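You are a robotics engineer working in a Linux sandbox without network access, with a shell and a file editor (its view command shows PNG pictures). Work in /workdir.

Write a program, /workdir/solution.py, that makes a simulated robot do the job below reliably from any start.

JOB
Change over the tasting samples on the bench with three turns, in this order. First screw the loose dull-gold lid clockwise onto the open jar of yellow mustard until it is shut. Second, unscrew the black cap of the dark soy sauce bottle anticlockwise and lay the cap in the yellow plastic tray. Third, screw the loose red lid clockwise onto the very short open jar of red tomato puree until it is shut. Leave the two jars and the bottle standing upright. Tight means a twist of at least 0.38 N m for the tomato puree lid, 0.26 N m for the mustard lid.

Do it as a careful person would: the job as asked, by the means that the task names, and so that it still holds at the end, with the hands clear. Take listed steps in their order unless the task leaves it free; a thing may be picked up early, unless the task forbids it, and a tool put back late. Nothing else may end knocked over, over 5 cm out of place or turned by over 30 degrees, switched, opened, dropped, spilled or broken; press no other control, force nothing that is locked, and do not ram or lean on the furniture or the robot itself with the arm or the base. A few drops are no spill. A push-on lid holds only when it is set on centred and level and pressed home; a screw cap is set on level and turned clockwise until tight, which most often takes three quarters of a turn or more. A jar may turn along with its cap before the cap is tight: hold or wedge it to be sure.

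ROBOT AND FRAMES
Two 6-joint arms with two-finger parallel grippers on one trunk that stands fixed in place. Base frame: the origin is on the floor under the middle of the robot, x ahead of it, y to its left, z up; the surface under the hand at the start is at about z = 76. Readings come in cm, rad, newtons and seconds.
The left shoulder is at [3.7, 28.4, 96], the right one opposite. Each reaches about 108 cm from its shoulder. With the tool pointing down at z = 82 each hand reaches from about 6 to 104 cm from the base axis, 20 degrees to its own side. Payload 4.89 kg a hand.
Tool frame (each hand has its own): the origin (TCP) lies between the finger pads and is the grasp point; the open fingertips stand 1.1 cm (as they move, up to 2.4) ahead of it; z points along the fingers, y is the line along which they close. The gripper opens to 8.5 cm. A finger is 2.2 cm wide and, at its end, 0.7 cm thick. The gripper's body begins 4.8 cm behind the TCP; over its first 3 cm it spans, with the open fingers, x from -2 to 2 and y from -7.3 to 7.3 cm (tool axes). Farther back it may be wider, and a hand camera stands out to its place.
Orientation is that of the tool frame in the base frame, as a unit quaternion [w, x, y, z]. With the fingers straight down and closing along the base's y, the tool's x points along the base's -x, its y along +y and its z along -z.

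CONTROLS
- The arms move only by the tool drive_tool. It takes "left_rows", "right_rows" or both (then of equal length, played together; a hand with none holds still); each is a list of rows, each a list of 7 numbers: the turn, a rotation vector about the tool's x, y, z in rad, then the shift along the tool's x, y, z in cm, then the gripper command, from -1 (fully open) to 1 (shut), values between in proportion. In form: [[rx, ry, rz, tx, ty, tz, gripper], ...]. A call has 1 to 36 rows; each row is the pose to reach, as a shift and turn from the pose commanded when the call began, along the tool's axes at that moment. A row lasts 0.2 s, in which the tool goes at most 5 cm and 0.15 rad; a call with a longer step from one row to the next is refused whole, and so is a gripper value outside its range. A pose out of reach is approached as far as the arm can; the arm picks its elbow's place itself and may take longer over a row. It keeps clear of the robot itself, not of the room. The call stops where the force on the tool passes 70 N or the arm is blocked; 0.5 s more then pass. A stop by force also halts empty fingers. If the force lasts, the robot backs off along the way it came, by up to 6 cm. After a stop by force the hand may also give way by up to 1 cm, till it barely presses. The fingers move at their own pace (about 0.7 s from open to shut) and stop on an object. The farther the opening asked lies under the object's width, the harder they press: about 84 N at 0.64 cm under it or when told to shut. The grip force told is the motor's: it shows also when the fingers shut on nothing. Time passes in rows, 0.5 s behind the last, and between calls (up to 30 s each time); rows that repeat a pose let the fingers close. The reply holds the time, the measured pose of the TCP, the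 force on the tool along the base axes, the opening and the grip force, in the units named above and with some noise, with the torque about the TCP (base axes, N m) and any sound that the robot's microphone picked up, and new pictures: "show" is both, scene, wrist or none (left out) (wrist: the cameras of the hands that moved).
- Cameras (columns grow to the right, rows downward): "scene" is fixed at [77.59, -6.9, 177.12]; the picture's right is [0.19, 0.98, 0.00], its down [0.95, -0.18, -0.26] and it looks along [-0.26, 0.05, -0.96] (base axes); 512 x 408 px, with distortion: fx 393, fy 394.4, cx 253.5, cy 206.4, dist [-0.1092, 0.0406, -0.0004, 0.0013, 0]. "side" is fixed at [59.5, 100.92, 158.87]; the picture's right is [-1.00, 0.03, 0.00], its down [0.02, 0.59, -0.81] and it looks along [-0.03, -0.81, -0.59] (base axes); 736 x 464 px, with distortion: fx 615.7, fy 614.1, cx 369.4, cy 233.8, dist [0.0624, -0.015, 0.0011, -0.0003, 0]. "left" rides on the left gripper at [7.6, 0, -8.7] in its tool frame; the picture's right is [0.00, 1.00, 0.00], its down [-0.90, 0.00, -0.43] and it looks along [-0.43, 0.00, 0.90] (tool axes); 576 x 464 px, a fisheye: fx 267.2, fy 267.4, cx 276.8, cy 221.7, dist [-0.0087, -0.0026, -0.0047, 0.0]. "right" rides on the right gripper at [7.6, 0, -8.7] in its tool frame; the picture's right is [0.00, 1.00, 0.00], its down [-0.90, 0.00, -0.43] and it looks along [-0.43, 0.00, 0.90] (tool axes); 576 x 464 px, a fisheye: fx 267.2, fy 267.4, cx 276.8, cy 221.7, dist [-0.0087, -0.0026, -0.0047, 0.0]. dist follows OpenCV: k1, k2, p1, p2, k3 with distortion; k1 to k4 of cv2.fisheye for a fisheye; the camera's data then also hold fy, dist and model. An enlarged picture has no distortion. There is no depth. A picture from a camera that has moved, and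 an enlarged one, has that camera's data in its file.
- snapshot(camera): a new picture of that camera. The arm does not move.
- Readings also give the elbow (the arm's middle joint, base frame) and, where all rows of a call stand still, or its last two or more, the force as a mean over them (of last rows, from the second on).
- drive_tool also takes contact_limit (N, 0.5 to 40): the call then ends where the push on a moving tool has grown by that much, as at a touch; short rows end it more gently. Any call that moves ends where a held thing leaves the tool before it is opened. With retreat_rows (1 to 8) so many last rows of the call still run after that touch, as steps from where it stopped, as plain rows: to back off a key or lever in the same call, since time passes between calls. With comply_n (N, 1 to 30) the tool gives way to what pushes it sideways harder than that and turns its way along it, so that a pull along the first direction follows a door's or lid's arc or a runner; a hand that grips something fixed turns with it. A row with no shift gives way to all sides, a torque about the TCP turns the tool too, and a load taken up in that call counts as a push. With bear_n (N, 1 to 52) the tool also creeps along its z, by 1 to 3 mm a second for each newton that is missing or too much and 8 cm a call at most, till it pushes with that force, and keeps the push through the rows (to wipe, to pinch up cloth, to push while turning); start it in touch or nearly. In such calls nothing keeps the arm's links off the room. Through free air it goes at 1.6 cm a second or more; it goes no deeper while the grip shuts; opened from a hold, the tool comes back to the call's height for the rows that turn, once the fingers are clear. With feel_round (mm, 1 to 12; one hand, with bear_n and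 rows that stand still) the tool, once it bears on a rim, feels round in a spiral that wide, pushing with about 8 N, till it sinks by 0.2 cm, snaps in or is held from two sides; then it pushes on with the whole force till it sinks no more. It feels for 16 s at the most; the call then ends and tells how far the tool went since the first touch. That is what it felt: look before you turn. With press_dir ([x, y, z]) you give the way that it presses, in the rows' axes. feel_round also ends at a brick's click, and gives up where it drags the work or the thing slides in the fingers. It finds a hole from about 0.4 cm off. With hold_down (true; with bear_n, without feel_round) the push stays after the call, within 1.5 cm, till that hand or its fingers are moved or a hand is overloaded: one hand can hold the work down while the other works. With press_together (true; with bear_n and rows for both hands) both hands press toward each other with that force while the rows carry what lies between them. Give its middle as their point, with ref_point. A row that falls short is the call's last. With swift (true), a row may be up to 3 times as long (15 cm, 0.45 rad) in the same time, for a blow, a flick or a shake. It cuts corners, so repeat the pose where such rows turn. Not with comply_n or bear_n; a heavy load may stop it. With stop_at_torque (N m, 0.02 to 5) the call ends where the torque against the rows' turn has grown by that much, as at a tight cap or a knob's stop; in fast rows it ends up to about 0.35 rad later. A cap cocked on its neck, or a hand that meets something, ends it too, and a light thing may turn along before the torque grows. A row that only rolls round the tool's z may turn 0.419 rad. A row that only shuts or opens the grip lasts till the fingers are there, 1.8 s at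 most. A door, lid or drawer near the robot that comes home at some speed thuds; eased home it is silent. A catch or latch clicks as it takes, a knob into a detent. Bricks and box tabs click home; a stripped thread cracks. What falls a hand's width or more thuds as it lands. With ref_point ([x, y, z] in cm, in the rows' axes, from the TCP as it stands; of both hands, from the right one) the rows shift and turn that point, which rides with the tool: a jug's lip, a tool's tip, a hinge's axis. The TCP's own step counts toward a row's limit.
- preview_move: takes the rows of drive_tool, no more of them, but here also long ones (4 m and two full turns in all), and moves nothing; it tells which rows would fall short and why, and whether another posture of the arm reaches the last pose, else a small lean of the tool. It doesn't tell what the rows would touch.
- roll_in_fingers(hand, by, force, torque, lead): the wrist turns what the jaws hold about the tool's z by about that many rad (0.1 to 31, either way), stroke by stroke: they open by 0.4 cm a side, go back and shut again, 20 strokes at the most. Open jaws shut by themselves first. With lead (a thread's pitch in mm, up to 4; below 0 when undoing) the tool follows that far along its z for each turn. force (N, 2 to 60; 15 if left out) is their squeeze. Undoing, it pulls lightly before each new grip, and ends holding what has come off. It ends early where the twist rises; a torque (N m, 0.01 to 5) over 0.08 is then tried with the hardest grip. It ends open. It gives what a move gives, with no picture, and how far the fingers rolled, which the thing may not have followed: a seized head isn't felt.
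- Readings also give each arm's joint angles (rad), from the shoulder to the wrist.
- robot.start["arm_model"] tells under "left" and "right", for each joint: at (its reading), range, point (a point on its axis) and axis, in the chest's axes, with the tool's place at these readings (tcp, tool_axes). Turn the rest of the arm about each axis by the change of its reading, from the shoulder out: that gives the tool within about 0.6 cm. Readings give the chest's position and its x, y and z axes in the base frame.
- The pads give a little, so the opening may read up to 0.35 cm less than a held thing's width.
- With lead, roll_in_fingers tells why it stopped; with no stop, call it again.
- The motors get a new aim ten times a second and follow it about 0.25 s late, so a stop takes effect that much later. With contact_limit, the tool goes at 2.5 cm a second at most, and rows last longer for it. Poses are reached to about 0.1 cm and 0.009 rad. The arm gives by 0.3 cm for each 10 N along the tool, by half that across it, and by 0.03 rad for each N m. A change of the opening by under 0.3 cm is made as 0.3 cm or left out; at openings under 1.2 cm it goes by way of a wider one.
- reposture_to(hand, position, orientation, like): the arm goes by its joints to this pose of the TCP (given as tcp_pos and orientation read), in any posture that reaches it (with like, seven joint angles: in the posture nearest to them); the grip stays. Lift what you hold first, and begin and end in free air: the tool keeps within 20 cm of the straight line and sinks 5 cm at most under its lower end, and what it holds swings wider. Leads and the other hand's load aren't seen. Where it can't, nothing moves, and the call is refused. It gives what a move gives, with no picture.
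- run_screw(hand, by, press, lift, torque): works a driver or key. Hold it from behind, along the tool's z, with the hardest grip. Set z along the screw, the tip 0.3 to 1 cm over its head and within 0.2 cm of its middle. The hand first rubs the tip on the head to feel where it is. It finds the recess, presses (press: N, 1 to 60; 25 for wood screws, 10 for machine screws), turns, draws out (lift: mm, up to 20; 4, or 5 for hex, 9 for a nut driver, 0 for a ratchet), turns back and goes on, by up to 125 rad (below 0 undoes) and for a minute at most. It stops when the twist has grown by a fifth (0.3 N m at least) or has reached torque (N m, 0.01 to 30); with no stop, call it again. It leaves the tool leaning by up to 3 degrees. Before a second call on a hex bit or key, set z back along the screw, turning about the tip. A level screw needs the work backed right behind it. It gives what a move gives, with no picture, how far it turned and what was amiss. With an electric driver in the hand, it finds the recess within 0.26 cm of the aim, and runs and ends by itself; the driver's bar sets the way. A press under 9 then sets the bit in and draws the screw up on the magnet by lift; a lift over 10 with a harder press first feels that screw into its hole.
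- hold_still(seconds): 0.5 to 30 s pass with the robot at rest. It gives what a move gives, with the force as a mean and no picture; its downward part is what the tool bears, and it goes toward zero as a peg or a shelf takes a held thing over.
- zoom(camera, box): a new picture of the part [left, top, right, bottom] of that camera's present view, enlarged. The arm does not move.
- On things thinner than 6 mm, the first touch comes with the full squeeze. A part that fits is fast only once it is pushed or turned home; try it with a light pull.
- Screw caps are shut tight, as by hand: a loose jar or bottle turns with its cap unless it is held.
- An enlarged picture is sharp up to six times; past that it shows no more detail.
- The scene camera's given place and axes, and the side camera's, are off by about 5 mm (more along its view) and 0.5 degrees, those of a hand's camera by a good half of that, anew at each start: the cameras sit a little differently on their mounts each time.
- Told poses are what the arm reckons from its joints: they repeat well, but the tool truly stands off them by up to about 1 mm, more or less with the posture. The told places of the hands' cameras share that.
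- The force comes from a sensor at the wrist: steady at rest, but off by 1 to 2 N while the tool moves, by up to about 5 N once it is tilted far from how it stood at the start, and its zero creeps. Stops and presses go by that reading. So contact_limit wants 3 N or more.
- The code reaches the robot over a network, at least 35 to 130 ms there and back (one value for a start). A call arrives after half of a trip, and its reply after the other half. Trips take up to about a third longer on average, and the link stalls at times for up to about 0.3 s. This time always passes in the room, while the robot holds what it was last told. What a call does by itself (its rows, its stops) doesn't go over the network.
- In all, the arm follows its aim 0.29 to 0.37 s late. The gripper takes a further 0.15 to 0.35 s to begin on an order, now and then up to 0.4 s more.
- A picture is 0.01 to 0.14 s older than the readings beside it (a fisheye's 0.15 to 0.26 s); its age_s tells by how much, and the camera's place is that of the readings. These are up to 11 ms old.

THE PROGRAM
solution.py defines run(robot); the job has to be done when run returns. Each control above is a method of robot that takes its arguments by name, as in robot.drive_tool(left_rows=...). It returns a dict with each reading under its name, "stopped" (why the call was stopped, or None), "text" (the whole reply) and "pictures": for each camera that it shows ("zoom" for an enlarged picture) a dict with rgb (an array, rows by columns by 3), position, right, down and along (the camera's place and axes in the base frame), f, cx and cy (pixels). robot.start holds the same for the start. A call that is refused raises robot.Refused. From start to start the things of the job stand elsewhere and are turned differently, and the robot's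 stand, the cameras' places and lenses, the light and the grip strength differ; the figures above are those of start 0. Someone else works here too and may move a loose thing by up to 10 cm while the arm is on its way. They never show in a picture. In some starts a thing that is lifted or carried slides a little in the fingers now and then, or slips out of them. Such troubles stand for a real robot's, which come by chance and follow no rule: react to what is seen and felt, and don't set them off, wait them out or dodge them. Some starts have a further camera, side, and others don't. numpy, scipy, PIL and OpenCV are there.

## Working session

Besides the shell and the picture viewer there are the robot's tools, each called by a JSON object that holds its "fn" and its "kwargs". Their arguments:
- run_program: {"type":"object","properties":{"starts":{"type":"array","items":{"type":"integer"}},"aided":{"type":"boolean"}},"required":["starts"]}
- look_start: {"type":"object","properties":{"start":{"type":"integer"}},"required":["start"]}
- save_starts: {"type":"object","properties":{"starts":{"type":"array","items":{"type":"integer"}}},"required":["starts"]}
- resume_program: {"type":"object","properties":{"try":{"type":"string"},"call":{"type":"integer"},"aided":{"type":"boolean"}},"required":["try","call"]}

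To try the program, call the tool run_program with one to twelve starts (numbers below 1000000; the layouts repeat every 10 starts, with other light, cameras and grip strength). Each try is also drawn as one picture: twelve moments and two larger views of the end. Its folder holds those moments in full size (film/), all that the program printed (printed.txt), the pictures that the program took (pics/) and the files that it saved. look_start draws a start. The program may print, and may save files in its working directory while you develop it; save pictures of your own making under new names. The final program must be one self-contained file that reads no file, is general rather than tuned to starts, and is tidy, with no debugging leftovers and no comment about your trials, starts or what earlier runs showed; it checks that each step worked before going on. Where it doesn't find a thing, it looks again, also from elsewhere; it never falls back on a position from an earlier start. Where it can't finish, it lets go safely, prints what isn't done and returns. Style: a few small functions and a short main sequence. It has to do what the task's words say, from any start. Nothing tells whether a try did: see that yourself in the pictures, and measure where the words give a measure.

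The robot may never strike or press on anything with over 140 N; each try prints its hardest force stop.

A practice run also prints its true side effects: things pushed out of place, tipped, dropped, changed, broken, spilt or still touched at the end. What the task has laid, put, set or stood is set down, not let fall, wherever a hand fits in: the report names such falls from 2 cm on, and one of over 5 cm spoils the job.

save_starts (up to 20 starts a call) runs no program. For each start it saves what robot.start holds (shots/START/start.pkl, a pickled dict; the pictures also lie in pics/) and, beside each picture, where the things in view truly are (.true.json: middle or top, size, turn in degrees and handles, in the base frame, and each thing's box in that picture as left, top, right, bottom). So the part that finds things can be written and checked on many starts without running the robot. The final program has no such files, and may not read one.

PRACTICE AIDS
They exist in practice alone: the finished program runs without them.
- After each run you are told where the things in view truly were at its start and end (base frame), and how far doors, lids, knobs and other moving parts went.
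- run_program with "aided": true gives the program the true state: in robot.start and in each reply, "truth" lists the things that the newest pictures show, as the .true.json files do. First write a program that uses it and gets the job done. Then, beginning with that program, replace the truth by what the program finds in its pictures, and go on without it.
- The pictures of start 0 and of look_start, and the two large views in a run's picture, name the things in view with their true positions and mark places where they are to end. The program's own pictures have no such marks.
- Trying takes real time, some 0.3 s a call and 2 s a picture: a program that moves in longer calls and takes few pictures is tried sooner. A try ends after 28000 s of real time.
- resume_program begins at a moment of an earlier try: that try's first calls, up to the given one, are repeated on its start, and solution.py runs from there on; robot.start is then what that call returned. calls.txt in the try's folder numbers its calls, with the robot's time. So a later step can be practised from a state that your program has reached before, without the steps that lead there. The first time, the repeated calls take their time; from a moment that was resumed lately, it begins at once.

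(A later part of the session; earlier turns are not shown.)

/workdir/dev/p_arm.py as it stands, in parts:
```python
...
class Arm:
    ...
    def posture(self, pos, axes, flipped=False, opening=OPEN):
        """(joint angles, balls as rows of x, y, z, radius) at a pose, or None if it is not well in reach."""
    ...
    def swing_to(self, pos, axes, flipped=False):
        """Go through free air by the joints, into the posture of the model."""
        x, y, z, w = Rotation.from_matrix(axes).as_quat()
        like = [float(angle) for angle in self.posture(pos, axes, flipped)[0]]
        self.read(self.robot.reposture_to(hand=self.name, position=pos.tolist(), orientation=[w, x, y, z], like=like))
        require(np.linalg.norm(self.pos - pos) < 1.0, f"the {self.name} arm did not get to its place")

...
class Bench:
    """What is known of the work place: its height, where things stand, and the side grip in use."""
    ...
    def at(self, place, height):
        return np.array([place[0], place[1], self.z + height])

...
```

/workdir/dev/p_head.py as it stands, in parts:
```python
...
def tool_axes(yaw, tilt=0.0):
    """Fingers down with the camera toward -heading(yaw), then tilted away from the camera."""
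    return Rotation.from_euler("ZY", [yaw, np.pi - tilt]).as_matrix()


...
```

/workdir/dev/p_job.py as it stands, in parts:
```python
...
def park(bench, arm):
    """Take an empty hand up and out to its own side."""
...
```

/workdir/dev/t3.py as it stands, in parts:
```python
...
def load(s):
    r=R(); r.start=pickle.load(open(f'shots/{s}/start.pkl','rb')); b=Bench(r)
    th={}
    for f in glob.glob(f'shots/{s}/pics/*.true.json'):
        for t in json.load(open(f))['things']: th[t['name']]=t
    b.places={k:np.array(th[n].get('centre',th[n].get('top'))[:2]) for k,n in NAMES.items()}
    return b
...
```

```bash
cd /workdir && ls && wc -l dev/*.py && cat dev/p_head.py dev/p_arm.py
```

```text
dev
pics
runs
shots
solution.py
start0
   22 dev/e1.py
   31 dev/e2.py
   31 dev/e3.py
   38 dev/e4.py
   21 dev/e5.py
   19 dev/e6.py
   21 dev/kin.py
   42 dev/lib0.py
    9 dev/mont.py
  227 dev/p_arm.py
   53 dev/p_head.py
  300 dev/p_job.py
   51 dev/shim_truth.py
   11 dev/t1.py
   63 dev/t2.py
   25 dev/t3.py
  964 total
"""Change over the tasting samples: shut the mustard, uncap the soy sauce, shut the tomato puree.

For each turn one hand holds the vessel from the side while the other works from above.
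Lengths are in cm, angles in rad, and heights of things are measured from the bench.
"""
from collections import namedtuple
from itertools import product

import cv2
import numpy as np
from scipy.optimize import minimize
from scipy.spatial.transform import Rotation

Shape = namedtuple("Shape", "radius height")
SHAPES = {
    "mustard jar": Shape(2.7, 8.3), "mustard lid": Shape(2.5, 1.3),
    "puree jar": Shape(2.7, 5.4), "puree lid": Shape(2.7, 1.2),
    "soy bottle": Shape(2.7, 17.1), "soy cap": Shape(1.7, 2.6),
    "tray": Shape(8.5, 3.5),
}
LIDS = ("mustard lid", "puree lid")
# Side grips of a vessel as (height, downward pitch), and the height of the TCP that turns its lid.
SIDE_GRIPS = {"mustard jar": [(4.3, 0.35)], "puree jar": [(2.3, 0.35)], "soy bottle": [(6.0, 0.35), (8.0, 0.42)]}
TURN_HEIGHT = {"mustard jar": 9.6, "puree jar": 6.8, "soy bottle": 17.3}
CARRY_HEIGHT = {"mustard jar": 6.0, "puree jar": 3.6, "soy bottle": 17.0}
LOOK_HEIGHT = 23.0      # of the TCP: the fingertips pass over everything in the work area
STROKE = 0.8            # the upper hand turns this far either way without meeting the holding hand
WRIST_LIMIT = 3.03
OPEN = 8.5
UP = np.array([0.0, 0.0, 1.0])


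class Setback(Exception):
    """A step did not go as expected; the hands withdraw and the step starts afresh."""


def require(condition, trouble):
    if not condition:
        raise Setback(trouble)


def heading(angle):
    return np.array([np.cos(angle), np.sin(angle), 0.0])


def tool_axes(yaw, tilt=0.0):
    """Fingers down with the camera toward -heading(yaw), then tilted away from the camera."""
    return Rotation.from_euler("ZY", [yaw, np.pi - tilt]).as_matrix()


def fingertip_reach(opening):
    return np.interp(opening, [0, 3.4, 5.2, 6, 7, 8.5], [2.39, 2.3, 2.04, 1.9, 1.6, 1.06])


# ---------------------------------------------------------------- arms

class Arm:
    """One arm: its latest readings, its moves, and a model of its links as balls."""

    def __init__(self, robot, name):
        self.robot, self.name = robot, name
        self.side = 1 if name == "left" else -1
        self.base = np.add(robot.start["chest position"], [6.0, 42.0 * self.side, 0.0])
        self.grip = -1.0
        self.read(robot.start)

    def read(self, reply):
        w, x, y, z = reply[self.name + "_orientation"]
        self.axes = Rotation.from_quat([x, y, z, w]).as_matrix()
        self.pos, self.force, self.torque, self.joints = (
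            np.array(reply[f"{self.name}_{key}"]) for key in ("tcp_pos", "force", "ft_torque", "joint angles"))
        self.opening = reply[self.name + "_opening"]
        return reply

    @property
    def yaw(self):
        """The yaw of the downward tool, not wrapped, so that it tells how far the wrist is wound."""
        wound = self.side * (self.joints[6] - self.joints[0])
        return wound + (np.arctan2(-self.axes[0, 1], self.axes[1, 1]) - wound + np.pi) % (2 * np.pi) - np.pi

    def plane(self, wrist):
        """The direction of the upright plane in which the arm folds to bring its wrist here."""
        x, y = (wrist - self.base)[:2]
        return np.arctan2(y, x) + self.side * np.arcsin(min(1.0, 13.3 / np.hypot(x, y)))

    def posture(self, pos, axes, flipped=False, opening=OPEN):
        """(joint angles, balls as rows of x, y, z, radius) at a pose, or None if it is not well in reach."""
        wrist = pos - 24.2 * axes[:, 2]
        plane = self.plane(wrist)
        out, inward = heading(plane), heading(plane - self.side * np.pi / 2)
        bend = np.arccos(np.clip(axes[:, 2] @ inward, -1, 1)) * (-1 if flipped else 1)
        swing = (axes[:, 2] - np.cos(bend) * inward) * np.sign(bend)
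        droop = (np.arctan2(swing @ out, swing[2]) - np.pi / 2 + 0.5) % (2 * np.pi) - 0.5
        link = np.sin(droop) * out + np.cos(droop) * UP
        cuff = wrist - 10.0 * link - 13.3 * inward
        span = cuff - self.base
        elbow = np.arccos(np.clip((span @ span - 42.5 ** 2 - 39.2 ** 2) / (2 * 42.5 * 39.2), -1, 1))
        shoulder = np.arctan2(span @ out, span[2]) - np.arctan2(39.2 * np.sin(elbow), 42.5 + 39.2 * np.cos(elbow))
        pitch = shoulder + elbow - droop + np.pi / 2
        roll = np.arctan2(self.side * np.cross(link, axes[:, 0]) @ axes[:, 2], -link @ axes[:, 0])
        if not (0.25 < elbow < 2.7 and -1.0 < pitch < 4.6 and abs(roll) < WRIST_LIMIT):
            return None
        finger = opening / 2
        hand = np.array([[0, s * y, z, r] for s in (1, -1) for y, z, r in (
            (finger + 0.4, 0.4, 1.3), (finger + 1.0, -2.8, 1.6), (5.2, -6.3, 2.2))]
            + [[-4.2, 0, -11, 2.0], [8.1, 0, -11.4, 2.1]] + [[0, 0, -z, 4.0] for z in (10, 14, 18, 22, 26)])
        knee = self.base + 42.5 * (np.sin(shoulder) * out + np.cos(shoulder) * UP)
        balls = [np.column_stack([pos + hand[:, :3] @ axes.T, hand[:, 3]])]
        for start, end, radius, count in (
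                (wrist, wrist - 12 * link, 4.2, 4), (wrist - 10 * link, cuff - 2 * inward, 4.2, 5),
                (cuff, knee, 4.5, 10), (knee + 14 * inward, self.base + 14 * inward, 6.0, 8),
                (self.base, self.base - 12 * UP, 7.0, 2)):
            balls.append(np.column_stack([np.linspace(start, end, count), np.full(count, radius)]))
        return [-self.side * plane, shoulder, 0.0, elbow, pitch, bend, roll], np.vstack(balls)

    def drive(self, rows, **options):
        rows = [[*map(float, row), self.grip] for row in rows]
        return self.read(self.robot.drive_tool(**{self.name + "_rows": rows}, **options))

    def move(self, pos, axes=None, step=4.0, **options):
        """Go straight to a pose, turning the short way; returns why the move was stopped, if it was."""
        axes = self.axes if axes is None else axes
        while True:
            turn = Rotation.from_matrix(self.axes.T @ axes).as_rotvec()
            shift = self.axes.T @ (pos - self.pos)
            count = int(max(np.linalg.norm(turn) / 0.14, np.linalg.norm(shift) / step)) + 1
            rows = [np.r_[turn, shift] * k / count for k in range(1, min(count, 36) + 1)]
            stopped = self.drive(rows, **options)["stopped"]
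            if stopped or count <= 36:
                return stopped

    def reach(self, pos, axes=None, step=4.0, within=0.5, **options):
        """Move, and make sure of arriving."""
        for _ in range(3):
            stopped = self.move(pos, axes, step, **options)
            require(not stopped, f"the {self.name} hand was stopped: {stopped}")
            if np.linalg.norm(self.pos - pos) < within:
                return
        require(np.linalg.norm(self.pos - pos) < 0.6, f"the {self.name} hand fell short of its aim")

    def glide(self, pos, yaw, step=4.0, within=0.5):
        """Bring the downward tool to a place and yaw, winding the wrist through its range."""
        if abs(yaw - self.yaw) > 2.8:
            self.reach((self.pos + pos) / 2, tool_axes((self.yaw + yaw) / 2), step)
        self.reach(pos, tool_axes(yaw), step, within)

    def swing_to(self, pos, axes, flipped=False):
        """Go through free air by the joints, into the posture of the model."""
        x, y, z, w = Rotation.from_matrix(axes).as_quat()
        like = [float(angle) for angle in self.posture(pos, axes, flipped)[0]]
        self.read(self.robot.reposture_to(hand=self.name, position=pos.tolist(), orientation=[w, x, y, z], like=like))
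        require(np.linalg.norm(self.pos - pos) < 1.0, f"the {self.name} arm did not get to its place")

    def set_opening(self, width):
        self.grip = float(np.clip(1 - 2 * width / OPEN, -1, 1))
        self.drive([np.zeros(6)])

    def holds(self, thing):
        return self.grip > 0.9 and abs(self.opening - 2 * SHAPES[thing].radius + 0.1) < 0.4

    def picture(self):
        return self.robot.snapshot(camera=self.name)["pictures"][self.name]


# ---------------------------------------------------------------- planning

Hold = namedtuple("Hold", "arm pos axes flipped back balls yaws")
HAND_BALLS = 13


def gap(balls, others):
    distance = np.linalg.norm(balls[:, None, :3] - others[None, :, :3], axis=2)
    return (distance - balls[:, None, 3] - others[None, :, 3]).min()


class Bench:
    """What is known of the work place: its height, where things stand, and the side grip in use."""

    def __init__(self, robot):
        self.robot = robot
        self.arms = [Arm(robot, "left"), Arm(robot, "right")]
        self.z = 76.0
        self.places, self.first_places = {}, {}
        self.hold = None

    def at(self, place, height):
        return np.array([place[0], place[1], self.z + height])

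    def other(self, arm):
        return self.arms[arm is self.arms[0]]

    def room(self, balls, ignore=()):
        """The least distance from the balls to the things on the bench."""
        least = np.inf
        for thing, place in self.places.items():
            if thing not in ignore:
                aside = np.linalg.norm(balls[:, :2] - place, axis=1) - SHAPES[thing].radius
                above = balls[:, 2] - self.z - SHAPES[thing].height
                distance = np.where((aside > 0) & (above > 0), np.hypot(aside, above), np.maximum(aside, above))
                least = min(least, (distance - balls[:, 3]).min())
        return least

    def room_at(self, arm, pos, yaw, opening=OPEN, ignore=(), hold=None):
        """The room round a downward hand and its arm, or -inf out of reach."""
        posture = arm.posture(pos, tool_axes(yaw), opening=opening)
        if posture is None or abs(yaw - arm.plane(pos)) > WRIST_LIMIT:
            return -np.inf
        hold = hold or self.hold
        return min(self.room(posture[1], ignore), gap(posture[1], hold.balls) if hold else np.inf)

    def best_yaw(self, arm, poses, wish, opening=OPEN, ignore=(), hold=None):
        """(room, yaw): the yaw nearest the wish that leaves room at all the places poses(yaw)."""
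        best = (-np.inf, wish)
        for yaw in wish + 0.3 * np.array(sorted(range(-19, 20), key=abs)):
            if abs(yaw - arm.plane(poses(yaw)[0])) > WRIST_LIMIT - 0.2:
                continue
            room = min(self.room_at(arm, pos, yaw, opening, ignore, hold) for pos in poses(yaw))
            if room > best[0] + 0.2:
                best = (room, yaw)
            if room > 2.5:
                break
        return best

    def viewpoint(self, thing, yaw):
        """Where the TCP goes to have the hand's camera straight above a thing."""
        return self.at(self.places[thing], max(LOOK_HEIGHT, SHAPES[thing].height + 13.0)) + 7.6 * heading(yaw)

    def arms_for(self, thing, height=10.0):
        """The arms that reach a thing from above, the nearer first."""
        pos = self.at(self.places[thing], height)
        arms = [arm for arm in self.arms if arm.posture(pos, tool_axes(0.0))]
        return sorted(arms, key=lambda arm: np.linalg.norm(pos - arm.base))


def side_grip(bench, arm, vessel, place, height, pitch, bearing, flipped):
    """(room, Hold) for a side grip from one direction, or None if an arm cannot do its part."""
    axes = tool_axes(bearing + np.pi, pitch - np.pi / 2)
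    pos = bench.at(place, height) - axes[:, 2]
    back = pos - 7.0 * heading(bearing) + UP
    postures = [arm.posture(p, axes, flipped, opening) for p, opening in (
        (pos, 5.4), (pos, OPEN), (back, OPEN), (back + 12 * UP, OPEN), (back + 25 * UP, OPEN))]
    upper, top = bench.other(arm), bench.at(place, TURN_HEIGHT[vessel])
    plane = upper.plane(top)
    limit = WRIST_LIMIT - 0.2
    low, high = max(((max(middle - STROKE, plane - limit), min(middle + STROKE, plane + limit))
                     for middle in (bearing - np.pi, bearing + np.pi)), key=lambda yaws: yaws[1] - yaws[0])
    turning = [upper.posture(top, tool_axes(yaw), opening=6.4) for yaw in np.linspace(low, high, 3)]
    if any(posture is None for posture in postures + turning):
        return None
    held = postures[0][1]
    rooms = [bench.room(balls, [vessel]) for _, balls in postures + turning]
    rooms += [min(gap(held[HAND_BALLS:], balls), gap(held, balls[HAND_BALLS:])) for _, balls in turning]
    rooms += [gap(balls[:HAND_BALLS + 4], balls[-10:]) for _, balls in postures]
    rooms.append((held[HAND_BALLS:-2, 2] - held[HAND_BALLS:-2, 3]).min() - bench.z - 3.0)
    return min(rooms), Hold(arm, pos, axes, flipped, back, held, (low, high))


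def plan_hold(bench, vessel, place, uppers):
    """The best side grip of a vessel standing at a place, with one of the given arms left to work from above."""
    options = []
    for upper, (height, pitch), bearing, flipped in product(
            uppers, SIDE_GRIPS[vessel], np.radians(np.arange(-72, 73, 4)), (True, False)):
        option = side_grip(bench, bench.other(upper), vessel, place, height, pitch, bearing, flipped)
        if option and option[0] > 2.0:
            low, high = option[1].yaws
            options.append((min(option[0], 5.0) + 2 * (high - low) + 2 * flipped - abs(bearing), option[1]))
    return max(options, key=lambda option: option[0])[1] if options else None


def free_spots(bench, thing):
    """Bare spots among the things of the job to which a thing can go in a straight line, nearest first."""
    start = bench.places[thing]
    outline = cv2.convexHull(np.float32([*bench.places.values(), *bench.first_places.values()]))
    for distance, angle in product(np.arange(4, 37, 4), np.radians(np.arange(0, 360, 20))):
        spot = start + distance * heading(angle)[:2]
        way = np.array([[*bench.at(p, 0.0), SHAPES[thing].radius] for p in np.linspace(start, spot, 20)])
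        if (cv2.pointPolygonTest(outline, tuple(map(float, spot)), True) > -1.0
                and bench.room(way[3:], [thing, *LIDS]) > 1.0 and bench.room(way[-1:], [thing]) > 4.0):
            yield spot
```

```bash
cd /workdir && cat dev/p_job.py dev/shim_truth.py dev/t3.py
```

```text
# ---------------------------------------------------------------- handling

def park(bench, arm):
    """Take an empty hand up and out to its own side."""
    pos = bench.at((38.0, 48.0 * arm.side), 36.0)
    if np.linalg.norm(arm.pos - pos) > 1.0:
        for rise in np.arange(bench.z + 28.0 - arm.pos[2], 0.0, -2.0):
            if arm.posture(arm.pos + rise * UP, tool_axes(arm.plane(arm.pos))):
                arm.reach(arm.pos + rise * UP)
                break
        arm.glide(pos, 0.0)


def travel(bench, arm, pos, yaw, load=None, ignore=()):
    """Go up, across and down to a place by the lowest way that leaves room for the arm and its load."""
    def room(start, end):
        least = np.inf
        for part in np.linspace(0, 1, int(np.linalg.norm(end - start) / 3) + 6):
            point = start + part * (end - start)
            least = min(least, bench.room_at(arm, point, arm.yaw + part * (yaw - arm.yaw), arm.opening))
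            if load:
                ball = np.array([[*(point + 0.5 * UP), 2.7]])
                least = min(least, bench.room(ball), gap(ball, bench.hold.balls) if bench.hold else np.inf)
        return least

    levels = bench.z + np.array([7.0, 10.0, 14.0, 18.0, 23.0, 27.0])
    ways = {(max(arm.pos[2], first), max(pos[2], last)) for first, last in product(levels, levels)}
    best = (-np.inf, None, None)
    for first, last in sorted(ways, key=sum):
        start, end = np.array([*arm.pos[:2], first]), np.array([*pos[:2], last])
        best = max(best, (room(start, end), start, end), key=lambda way: way[0])
        if best[0] > (2.0 if load else 3.0):
            break
    require(best[0] > 0.5, f"the {arm.name} hand has no free way")
    step = 3.0 if load else 4.5
    if best[1][2] > arm.pos[2] + 0.3:
        arm.reach(best[1], step=step)
    arm.glide(best[2], yaw, step)
    if best[2][2] > pos[2] + 0.3:
        arm.reach(pos, step=step)


def touch_down(arm, height):
    """Sink slowly until the hand or its load touches, which should be with the TCP at about this height."""
    arm.reach(np.array([*arm.pos[:2], height + 1.0]), step=0.6, contact_limit=6)
    require(arm.move(arm.pos - 2.2 * UP, step=0.15, contact_limit=4), "nothing was felt under the hand")


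def approach(bench, arm, thing, height, wish, onward=None):
    """Find a thing exactly and bring the open hand above it, turned so that it has room to grip at a height."""
    pinpoint(bench, arm, thing)
    place, opening = bench.places[thing], 2 * SHAPES[thing].radius + 1.6
    way = np.linspace(place, place if onward is None else onward, 1 if onward is None else 6)
    poses = [bench.at(p, height) for p in way] + [bench.at(place, height + 6.0)]
    room, yaw = bench.best_yaw(arm, lambda yaw: poses, wish, opening, [thing])
    require(room > 0.3, f"there is no room to grip the {thing}")
    arm.set_opening(opening)
    travel(bench, arm, bench.at(place, height + 5.0), yaw)
    arm.glide(bench.at(place, height + 3.0), yaw, within=0.1)


def pick_up(bench, arm, thing, wish):
    """Take a lid or cap off the bench, with the fingertips just above its lower edge."""
    approach(bench, arm, thing, 2.2, wish)
    floor = bench.z + fingertip_reach(arm.opening)
    touch_down(arm, floor)
    require(abs(arm.pos[2] - floor) < 0.7, f"a finger came down on something beside the {thing}")
    bench.z += arm.pos[2] - floor
    arm.reach(bench.at(bench.places[thing], fingertip_reach(2 * SHAPES[thing].radius) + 0.15), within=0.06)
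    arm.set_opening(0)
    require(arm.holds(thing), f"the fingers missed the {thing}")
    depth = arm.pos[2] - bench.z
    del bench.places[thing]
    arm.reach(arm.pos + 3.0 * UP, step=1.0)
    return depth


def put_down(bench, arm, thing, height):
    """Set what the hand holds down where it is, and let go."""
    touch_down(arm, bench.z + height)
    bench.places[thing] = arm.pos[:2].copy()
    arm.set_opening(arm.opening + 1.2)
    arm.reach(arm.pos + 6.0 * UP, step=2.0)


def shift(bench, vessel, spot):
    """Move a vessel to another spot, barely lifted."""
    arm = next(arm for arm in bench.arms_for(vessel) if arm.posture(bench.at(spot, 20.0), tool_axes(0.0)))
    height = CARRY_HEIGHT[vessel]
    approach(bench, arm, vessel, height, arm.yaw, spot)
    start = bench.places[vessel]
    arm.reach(bench.at(start, height), step=0.6, contact_limit=5)
    arm.set_opening(0)
    require(arm.opening > 2.0, f"the fingers missed the {vessel}")
    way = np.array([[*bench.at(p, 0.0), SHAPES[vessel].radius] for p in np.linspace(start, spot, 20)])
    lift = 0.6 if bench.room(way, [vessel]) > 0.8 else 2.0
    arm.reach(bench.at(start, height + lift), step=0.5)
    arm.reach(bench.at(spot, height + lift), step=1.5)
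    require(arm.move(arm.pos - (lift + 1.0) * UP, step=0.15, contact_limit=5), "the bench was not felt")
    bench.places[vessel] = spot
    arm.set_opening(arm.opening + 1.6)
    arm.reach(arm.pos + 6.0 * UP, step=2.0)


def prepare(bench, vessel, errand):
    """Plan the side grip, first moving the vessel to a roomier spot if it needs one."""
    uppers = bench.arms_for(errand, 6.0)
    hold = plan_hold(bench, vessel, bench.places[vessel], uppers)
    if hold:
        return hold
    for spot in free_spots(bench, vessel):
        hold = plan_hold(bench, vessel, spot, uppers)
        if hold:
            shift(bench, vessel, spot)
            for arm in bench.arms:
                park(bench, arm)
            return hold
    raise Setback(f"no way was found to hold the {vessel}")


def take_hold(bench, hold, vessel):
    """Grip a vessel from the side, making sure on the way that it is still in its place."""
    arm, aim = hold.arm, bench.places[vessel]
    nudge = np.append(aim - (hold.pos + hold.axes[:, 2])[:2], 0.0)
    require(np.linalg.norm(nudge) < 2.0, f"the {vessel} is not where the grip was planned")
    arm.set_opening(OPEN)
    arm.swing_to(hold.back + 25 * UP, hold.axes, hold.flipped)
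    bench.hold = hold
    for rise in (12.0, 0.0):
        arm.reach(hold.back + nudge + rise * UP, hold.axes, step=3.0)
        require(np.linalg.norm(find_again(bench, arm, vessel) - aim) < 1.2, f"the {vessel} has been moved")
    arm.reach(hold.pos + nudge, hold.axes, step=0.6, within=0.12, contact_limit=6)
    arm.set_opening(0)
    require(arm.holds(vessel), f"the side grip missed the {vessel}")


def let_go(bench):
    """Open the side grip, back away, and park that arm."""
    hold, arm = bench.hold, bench.hold.arm
    arm.set_opening(OPEN)
    if arm.pos[2] < hold.back[2] + 0.5:
        arm.reach(arm.pos + arm.axes @ hold.axes.T @ (hold.back - hold.pos), step=1.5)
    arm.reach(np.array([*arm.pos[:2], hold.back[2] + 25.0]))
    bench.hold = None
    arm.swing_to(bench.at((38.0, 48.0 * arm.side), 36.0), tool_axes(0.0))


def regrip(arm, thing, pos, yaw):
    arm.set_opening(2 * SHAPES[thing].radius + 1.0)
    arm.glide(pos, yaw, within=0.1)
    arm.set_opening(0)
    require(arm.holds(thing), f"the fingers lost the {thing}")


def turn_rows(angle, step, lead=0.0):
    """Rows that turn the downward tool clockwise, sinking by the lead for each full turn."""
    count = int(np.ceil(abs(angle) / step))
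    return [[0, 0, a, 0, 0, lead * a / (2 * np.pi)] for a in np.linspace(0, angle, count + 1)[1:]]


def bear_and_turn(arm, angle, free):
    """Press lightly and turn clockwise, giving way to any side load; returns the twist then felt.

    free is the force and twist that the sensor read with the hand in the air."""
    load = arm.axes.T @ (arm.force - free[0])
    give = np.clip(0.015 * load[:2], -0.15, 0.15)
    arm.drive([[0, 0, angle * part, *(give * part), 0] for part in (0.5, 1.0)], bear_n=7)
    return arm.torque[2] - free[1]


def seat(bench, arm, jar, lid, depth):
    """Set the held lid on the neck of the held jar; returns what the force sensor read in the air."""
    rim = bench.at(bench.places[jar], SHAPES[jar].height + depth)
    travel(bench, arm, rim + 3.0 * UP, bench.hold.yaws[1], load=lid)
    offset = lid_in_hand(bench, arm, lid)
    arm.glide(rim + 0.5 * UP - arm.axes @ offset, bench.hold.yaws[1], within=0.08)
    arm.drive([np.zeros(6)] * 3)
    free = (arm.force, arm.torque[2])
    reply = arm.drive([np.zeros(6)] * 10, bear_n=7)
    log('press', reply, arm, rim)
    if rim[2] - arm.pos[2] < 0.35:
        reply = arm.drive([np.zeros(6)] * 10, bear_n=10, feel_round=5)
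        log('feel', reply, arm)
        for _ in range(2):
            bear_and_turn(arm, 0.0, free)
        log('relaxed', dict(stopped='', text=''), arm)
    require(arm.holds(lid) and rim[2] - arm.pos[2] > 0.35, f"the {lid} did not sink onto the neck")
    return free


def screw_tight(bench, arm, lid, tight, free):
    """Turn the seated lid clockwise, in shorter turns as it gets snug, until it takes the twist."""
    low, high = bench.hold.yaws
    turned, step, twist = 0.0, 0.25, 0.0
    while twist < tight:
        require(turned < 16.0, f"the thread of the {lid} does not take")
        if arm.yaw - low < step / 2:
            regrip(arm, lid, arm.pos, high)
        twist = bear_and_turn(arm, step, free)
        turned += step
        if twist > 0.15:
            step = 0.05
    log('screw %.2f %.2f' % (turned, twist), dict(stopped='', text=''), arm)
    require(turned > 2.5, f"the {lid} is cocked")


def unscrew(bench, arm, cap):
    """Turn the gripped cap anticlockwise, stroke by stroke, until it follows a light pull."""
    low, high = bench.hold.yaws
    for _ in range(int(25 / (high - low))):
        reply = arm.drive(turn_rows(arm.yaw - high, 0.1, lead=0.3))
        pos = arm.pos
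        stopped = arm.move(pos + 0.8 * UP, step=0.1, contact_limit=6)
        if not stopped and arm.holds(cap):
            log('off after %d' % _, reply, arm)
            arm.reach(arm.pos + 3.0 * UP, step=0.5, contact_limit=8)
            return
        regrip(arm, cap, pos, low)
    raise Setback(f"the {cap} does not come off")


# ---------------------------------------------------------------- the three turns

def wait_aside(bench, arm, hold, lid):
    """Keep the held lid low over the bench and out of the way of the arm that comes to hold the jar."""
    coming = np.vstack([hold.balls, hold.arm.posture(hold.back + 25 * UP, hold.axes, hold.flipped)[1]])
    yaw = arm.yaw
    for y in np.linspace(arm.pos[1], 42.0 * arm.side, 16):
        pos = bench.at((arm.pos[0], y), 7.0)
        room, yaw = bench.best_yaw(arm, lambda yaw: [pos], hold.yaws[1], arm.opening)
        if room > 2.5 and gap(arm.posture(pos, tool_axes(yaw))[1], coming) > 8.0:
            break
    travel(bench, arm, pos, yaw, load=lid)


def shut_jar(bench, jar, lid, twist):
    hold = prepare(bench, jar, lid)
    arm = bench.other(hold.arm)
    pinpoint(bench, arm, jar)
    depth = pick_up(bench, arm, lid, hold.yaws[1])
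    lid_in_hand(bench, arm, lid)
    wait_aside(bench, arm, hold, lid)
    take_hold(bench, hold, jar)
    free = seat(bench, arm, jar, lid, depth)
    screw_tight(bench, arm, lid, twist, free)
    arm.set_opening(2 * SHAPES[lid].radius + 1.0)


def uncap_bottle(bench, bottle, cap):
    hold = prepare(bench, bottle, "tray")
    arm = bench.other(hold.arm)
    take_hold(bench, hold, bottle)
    pinpoint(bench, arm, bottle)
    arm.set_opening(2 * SHAPES[cap].radius + 1.6)
    top = bench.at(bench.places[bottle], TURN_HEIGHT[bottle])
    travel(bench, arm, top + 6.0 * UP, hold.yaws[0])
    arm.reach(top + 2.0 * UP, within=0.1)
    arm.reach(top, step=0.5, within=0.1, contact_limit=6)
    arm.set_opening(0)
    require(arm.holds(cap), f"the fingers missed the {cap}")
    unscrew(bench, arm, cap)
    lid_in_hand(bench, arm, cap)
    tray = bench.places["tray"]
    room, yaw = bench.best_yaw(arm, lambda yaw: [bench.at(tray, 3.2), bench.at(tray, 9.0)], arm.yaw, 4.6, ["tray"])
    travel(bench, arm, bench.at(tray, 8.0), yaw, load=cap)
    lid_in_hand(bench, arm, cap)
    put_down(bench, arm, cap, 3.2)
    del bench.places[cap]


def clear_hands(bench):
    if bench.hold:
        park(bench, bench.other(bench.hold.arm))
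        let_go(bench)
    for arm in bench.arms:
        park(bench, arm)


def run(robot):
    bench = Bench(robot)
    steps = ((shut_jar, "mustard jar", "mustard lid", 0.42), (uncap_bottle, "soy bottle", "soy cap"),
             (shut_jar, "puree jar", "puree lid", 0.58))
    wanted = ["mustard jar", "mustard lid", "soy bottle", "tray", "puree jar", "puree lid"]
    for step, *things in steps:
        for attempt in range(3):
            try:
                survey(bench, wanted)
                step(bench, *things)
                clear_hands(bench)
                show(bench)
                if things[1] in wanted:
                    wanted.remove(things[1])
                break
            except (Setback, robot.Refused) as trouble:
                print("setback:", trouble)
                log_all(bench)
                if any(arm.grip > 0.9 and arm.opening > 1 and not (bench.hold and bench.hold.arm is arm) for arm in bench.arms):
                    return
                clear_hands(bench)

import pickle
TRUE={}; DATA=[]
NAMES={'mustard jar':'mustard jar','mustard lid':'mustard lid','soy bottle':'soy sauce bottle','soy cap':'soy sauce cap','puree jar':'tomato puree jar','puree lid':'tomato puree lid','tray':'tester tray'}
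def snap(bench,camera,tag):
    o=bench.robot.snapshot(camera=camera)
    for t in o.get('truth',[]):
        for k,n in NAMES.items():
            if t['name']==n:
                c=np.array(t.get('centre',t.get('top')))
                if k in TRUE and np.linalg.norm(c[:2]-TRUE[k][:2])>1 and tag[0]!='hand' and (k in bench.places): print('   [truth] moved',k,TRUE[k],c,tag)
                TRUE[k]=c; TRUE[k+'_t']=(t.get('tilt'),t.get('yaw'))
    p=dict(o['pictures'][camera]); p['rgb']=cv2.imencode('.png',p['rgb'])[1]
    DATA.append(dict(tag=tag,camera=camera,pic=p,true=dict(TRUE),arms={a.name:(a.pos,a.axes,a.opening) for a in bench.arms}))
    pickle.dump(DATA,open('data.pkl','wb'))
    return o
def log(what,reply,arm,*more):
    ex=[l for l in reply['text'].split('\n') if not l.startswith(('left_','right_','time','chest','left joints','right joints'))]
    print('  ',what,np.round(arm.pos,2).tolist(),'F',arm.force.tolist(),'T',arm.torque[2],'o',arm.opening,' '.join(ex)[:110],str(reply['stopped'])[:20],*more)
def log_all(bench):
    snap(bench,'scene',('setback',))
    for a in bench.arms: print('  ',a.name,a.pos,a.opening,a.joints)
    print('  ',{k:v.tolist() for k,v in TRUE.items() if not k.endswith('_t')})
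def survey(bench,wanted):
    for arm in bench.arms: park(bench,arm)
    for c in bench.robot.start['pictures']:
        if c not in('left','right'): snap(bench,c,('survey',list(wanted)))
    for arm in bench.arms:
        arm.reach(bench.at((52.0,24.0*arm.side),34.0),tool_axes(0.0,0.25))
        snap(bench,arm.name,('survey',list(wanted)))
        park(bench,arm)
    bench.places={k:TRUE[k][:2]+np.random.normal(0,0.3,2) for k in wanted}
    if not bench.first_places: bench.first_places=dict(bench.places)
def pinpoint(bench,arm,thing):
    wish=arm.yaw
    for k in range(2):
        room,yaw=bench.best_yaw(arm,lambda yaw:[bench.viewpoint(thing,yaw)],wish)
        require(room>1,'no viewpoint')
        travel(bench,arm,bench.viewpoint(thing,yaw),yaw)
        snap(bench,arm.name,('pin',thing,bench.places[thing]))
        if np.linalg.norm(TRUE[thing][:2]-bench.places[thing])>2: bench.places[thing]=TRUE[thing][:2]; return pinpoint(bench,arm,thing)
        if getattr(arm,'cal',0): break
        wish=yaw+(np.pi if yaw<arm.plane(arm.pos) else -np.pi)
    arm.cal=1
    bench.places[thing]=TRUE[thing][:2]+np.random.normal(0,0.04,2)
def find_again(bench,arm,thing):
    snap(bench,arm.name,('again',thing)); return TRUE[thing][:2]
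def lid_in_hand(bench,arm,lid):
    snap(bench,arm.name,('hand',lid)); o=arm.axes.T@(TRUE[lid]-arm.pos); (np.hypot(*o[:2])>0.15 or TRUE[lid+'_t'][0]>1) and print('   in hand',lid,np.round(o,2),TRUE[lid+'_t'],arm.opening); return np.array([o[0],o[1],0])
def show(bench):
    snap(bench,'scene',('done',)); print('  DONE',{k:(v.tolist(),TRUE[k+'_t'][0]) for k,v in TRUE.items() if k in('mustard lid','puree lid','soy cap')})
import sys,time,pickle,json,glob
for f in ('p_head','p_arm'): exec(open(f'dev/{f}.py').read())
class R: pass
NAMES={'mustard jar':'mustard jar','mustard lid':'mustard lid','soy bottle':'soy sauce bottle','puree jar':'tomato puree jar','puree lid':'tomato puree lid','tray':'tester tray'}
def load(s):
    r=R(); r.start=pickle.load(open(f'shots/{s}/start.pkl','rb')); b=Bench(r)
    th={}
    for f in glob.glob(f'shots/{s}/pics/*.true.json'):
        for t in json.load(open(f))['things']: th[t['name']]=t
    b.places={k:np.array(th[n].get('centre',th[n].get('top'))[:2]) for k,n in NAMES.items()}
    return b
if __name__=='__main__':
  for s in range(10):
    b=load(s); b.first_places=dict(b.places)
    for v,e in (('mustard jar','mustard lid'),('soy bottle','tray'),('puree jar','puree lid')):
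        t=time.time(); ups=b.arms_for(e,6); lid=b.places.pop(e) if 'lid' in e else None
        h=plan_hold(b,v,b.places[v],ups); spot=None
        if not h:
            if lid is not None: b.places[e]=lid
            spots=list(free_spots(b,v))
            if lid is not None: del b.places[e]
            for spot in spots:
                h=plan_hold(b,v,spot,ups)
                if h: break
        print(s,v,h and (h.arm.name,h.flipped,round(np.degrees(np.arctan2(h.axes[1,2],h.axes[0,2]))),float(round(h.axes[2,2],2)),np.round(h.yaws,2)),round(time.time()-t,1),'' if spot is None else (b.places[v],np.round(spot)))
```

View /workdir/start0/pics/000_side.png

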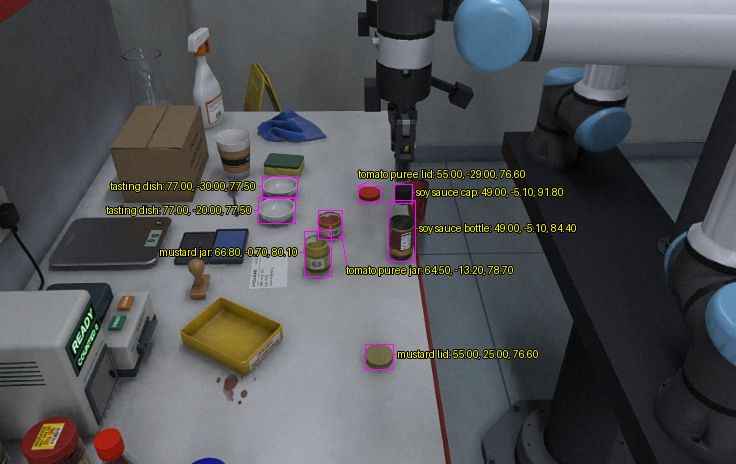

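```bash
cd /workdir && python3 dev/t3.py; ls runs runs/012_start1; tail -20 runs/012_start1/calls.txt | cut -c1-400; cat dev/mont.py
```

```text
0 mustard jar ('left', True, -40, -0.34, array([1.64, 3.24])) 0.3 
0 soy bottle ('right', True, 28, -0.34, array([-3.45, -1.85])) 0.3 
0 puree jar ('right', True, 28, -0.34, array([-3.42, -1.85])) 0.3 
1 mustard jar ('right', True, 40, -0.34, array([-3.21, -1.64])) 0.2 
1 soy bottle ('right', False, -32, -0.41, array([1.78, 2.64])) 0.5 (array([61.5, 14. ]), array([61., 18.]))
1 puree jar ('right', True, 24, -0.34, array([-3.49, -1.92])) 0.2 
2 mustard jar ('left', True, -12, -0.34, array([2.13, 3.47])) 0.2 
2 soy bottle ('right', True, 20, -0.41, array([-3.31, -1.99])) 0.3 
2 puree jar ('right', True, 24, -0.34, array([-3.52, -1.92])) 0.2 
3 mustard jar ('right', True, 40, -0.34, array([-2.66, -1.64])) 0.2 
3 soy bottle ('right', True, 36, -0.34, array([-3.31, -1.71])) 0.3 
3 puree jar ('right', True, 24, -0.34, array([-3.52, -1.92])) 0.2 
4 mustard jar ('right', True, 52, -0.34, array([-2.77, -1.43])) 0.2 
4 soy bottle ('right', True, 36, -0.41, array([-3.24, -1.71])) 0.3 
4 puree jar ('left', True, -52, -0.34, array([1.43, 3.01])) 0.1 
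5 mustard jar ('left', True, -40, -0.34, array([1.64, 3.24])) 0.3 
5 soy bottle ('right', True, 40, -0.41, array([-3.23, -1.64])) 0.3 
5 puree jar ('right', True, 24, -0.34, array([-3.52, -1.92])) 0.2 
6 mustard jar ('left', True, -44, -0.34, array([1.57, 3.17])) 0.3 
6 soy bottle ('right', False, -44, -0.41, array([1.57, 2.43])) 0.3 
6 puree jar ('left', True, -48, -0.34, array([1.5 , 2.71])) 0.2 
7 mustard jar ('right', True, 52, -0.34, array([-3.03, -1.43])) 0.2 
7 soy bottle ('right', True, 40, -0.34, array([-3.24, -1.64])) 0.2 
7 puree jar ('left', True, -16, -0.34, array([2.06, 3.03])) 0.1 
8 mustard jar ('right', True, 36, -0.34, array([-2.88, -1.71])) 0.3 (array([83. , 27.9]), array([75., 25.]))
8 soy bottle ('right', True, 28, -0.34, array([-3.44, -1.85])) 0.3 
8 puree jar ('left', True, -44, -0.34, array([1.57, 2.55])) 0.1 
9 mustard jar ('right', True, 48, -0.34, array([-3.1, -1.5])) 0.3 
9 soy bottle ('right', True, 0, -0.34, array([-3.04, -2.34])) 0.2 
9 puree jar ('left', True, -60, -0.34, array([1.29, 2.88])) 0.2 (array([ 60.9, -45.3]), array([ 64., -26.]))
runs:
002_start0
003_start0
004_start0
005_start0
006_start0
007_start0
008_start0
009_start0
010_start0
011_start0
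012_start1
012_start8
012_start9

runs/012_start1:
calls.txt
data.pkl
film
film.png
pics
printed.txt
solution.py
194 286.6 s drive_tool
195 287.7 s drive_tool
196 288.9 s drive_tool
197 290.0 s drive_tool
198 291.7 s drive_tool
199 294.7 s drive_tool
200 295.6 s drive_tool
201 296.5 s drive_tool
202 298.7 s drive_tool
203 299.8 s drive_tool
204 300.9 s drive_tool
205 302.1 s drive_tool
206 304.0 s drive_tool
207 306.1 s drive_tool
208 310.4 s drive_tool
209 311.7 s drive_tool
210 313.5 s drive_tool
211 315.6 s drive_tool
212 319.8 s reposture_to
213 320.0 s snapshot
import sys,cv2,numpy as np
out=sys.argv[1]; cols=int(sys.argv[2]); w=int(sys.argv[3]); fs=sys.argv[4:]
ims=[]
for f in fs:
    i=cv2.imread(f); i=cv2.resize(i,(w,int(i.shape[0]*w/i.shape[1])),interpolation=cv2.INTER_AREA if w<i.shape[1] else cv2.INTER_CUBIC); cv2.putText(i,f.split('/')[-1][:-4],(3,14),0,0.5,(0,255,255),1); ims.append(i)
h=max(i.shape[0] for i in ims)
ims=[np.pad(i,((0,h-i.shape[0]),(0,0),(0,0))) for i in ims]
while len(ims)%cols: ims.append(np.zeros_like(ims[0]))
cv2.imwrite(out,np.vstack([np.hstack(ims[k:k+cols]) for k in range(0,len(ims),cols)]))
```

```bash
cd /workdir && cat > dev/e7.py <<'EOF'
def run(robot):
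    bench=Bench(robot)
    for arm in bench.arms: park(bench,arm)
    for arm in bench.arms:
      for flipped in (True,False):
        for place in ((48,45),(56,36)):
            res=[]
            for b in (-60,-40,-20,0,20,40):
                bearing=np.radians(b)*arm.side
                axes=tool_axes(bearing+np.pi,0.35-np.pi/2)
                pos=bench.at((place[0],place[1]*arm.side),30.0)
                p=arm.posture(pos,axes,flipped)
                if p is None: res.append((b,'-')); continue
                try:
                    arm.swing_to(pos,axes,flipped); r='ok' if np.abs(arm.joints-p[0]).max()<0.1 else 'other'
                except robot.Refused as e:
                    res.append((b,'REF')); continue
                try:
                    arm.swing_to(bench.at((38.0, 48.0 * arm.side), 36.0), tool_axes(0.0))
                except robot.Refused as e:
                    res.append((b,r,'backREF')); print(res); return
                res.append((b,r))
            print(arm.name,flipped,place,res)
EOF
cat dev/p_head.py dev/p_arm.py dev/shim_truth.py dev/p_job.py dev/e7.py > solution.py
python3 - <<'EOF'
import pickle
for s in range(20):
    st=pickle.load(open(f'/workdir/shots/{s}/start.pkl','rb')); print(s,st['chest position'],st['left_tcp_pos'],st['right_tcp_pos'],list(st['pictures']))
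EOF
```

```text
0 [-0.01, 0.0, 95.98] [52.19, 20.52, 114.09] [52.38, -19.92, 110.96] ['scene', 'right', 'left', 'side']
1 [-0.01, -0.01, 96.01] [55.89, 27.19, 108.18] [57.07, -21.14, 113.08] ['scene', 'right', 'left', 'side']
2 [0.02, 0.02, 95.99] [50.5, 24.33, 113.77] [60.22, -23.14, 110.81] ['scene', 'right', 'left', 'side']
3 [0.01, 0.0, 96.02] [51.86, 32.53, 110.35] [52.92, -18.31, 112.23] ['scene', 'right', 'left', 'side']
4 [0.01, -0.01, 96.01] [66.2, 36.71, 110.46] [51.45, -22.21, 114.0] ['scene', 'right', 'left', 'side']
5 [-0.0, -0.0, 96.0] [62.34, 37.6, 110.98] [54.16, -14.21, 108.02] ['scene', 'right', 'left', 'side']
6 [-0.01, 0.0, 95.99] [58.95, 16.03, 110.86] [50.33, -24.62, 110.27] ['scene', 'right', 'left', 'side']
7 [-0.0, 0.02, 96.02] [63.93, 30.9, 108.52] [67.5, -27.96, 107.31] ['scene', 'right', 'left', 'side']
8 [-0.01, -0.0, 96.01] [66.39, 29.19, 107.25] [47.66, -29.4, 110.54] ['scene', 'right', 'left', 'side']
9 [0.01, 0.0, 96.0] [57.63, 23.41, 107.04] [61.84, -25.31, 113.96] ['scene', 'right', 'left', 'side']
10 [-0.01, 0.0, 95.98] [60.65, 18.94, 106.14] [57.17, -31.38, 106.86] ['scene', 'right', 'left', 'side']
11 [-0.01, 0.01, 96.01] [67.72, 39.09, 108.07] [60.66, -15.23, 110.79] ['scene', 'right', 'left', 'side']
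12 [0.02, 0.0, 96.0] [59.47, 30.57, 110.86] [59.88, -29.01, 110.8] ['scene', 'right', 'left', 'side']
13 [0.0, -0.01, 96.01] [51.94, 32.28, 109.63] [54.2, -14.29, 112.79] ['scene', 'right', 'left', 'side']
14 [-0.01, -0.01, 96.0] [56.54, 24.41, 110.64] [53.96, -14.8, 115.15] ['scene', 'right', 'left', 'side']
15 [-0.01, 0.01, 96.01] [52.27, 20.15, 109.67] [51.26, -22.5, 115.13] ['scene', 'right', 'left', 'side']
16 [-0.01, 0.0, 96.01] [51.48, 22.16, 115.12] [65.04, -37.53, 106.12] ['scene', 'right', 'left', 'side']
17 [-0.01, 0.01, 96.0] [51.62, 21.78, 107.11] [50.8, -23.6, 114.63] ['scene', 'right', 'left', 'side']
18 [0.02, -0.01, 96.0] [51.82, 21.44, 116.1] [68.77, -31.98, 106.17] ['scene', 'right', 'left', 'side']
19 [-0.01, 0.0, 96.0] [53.52, 16.58, 111.23] [48.22, -28.54, 113.7] ['scene', 'right', 'left', 'side']
```

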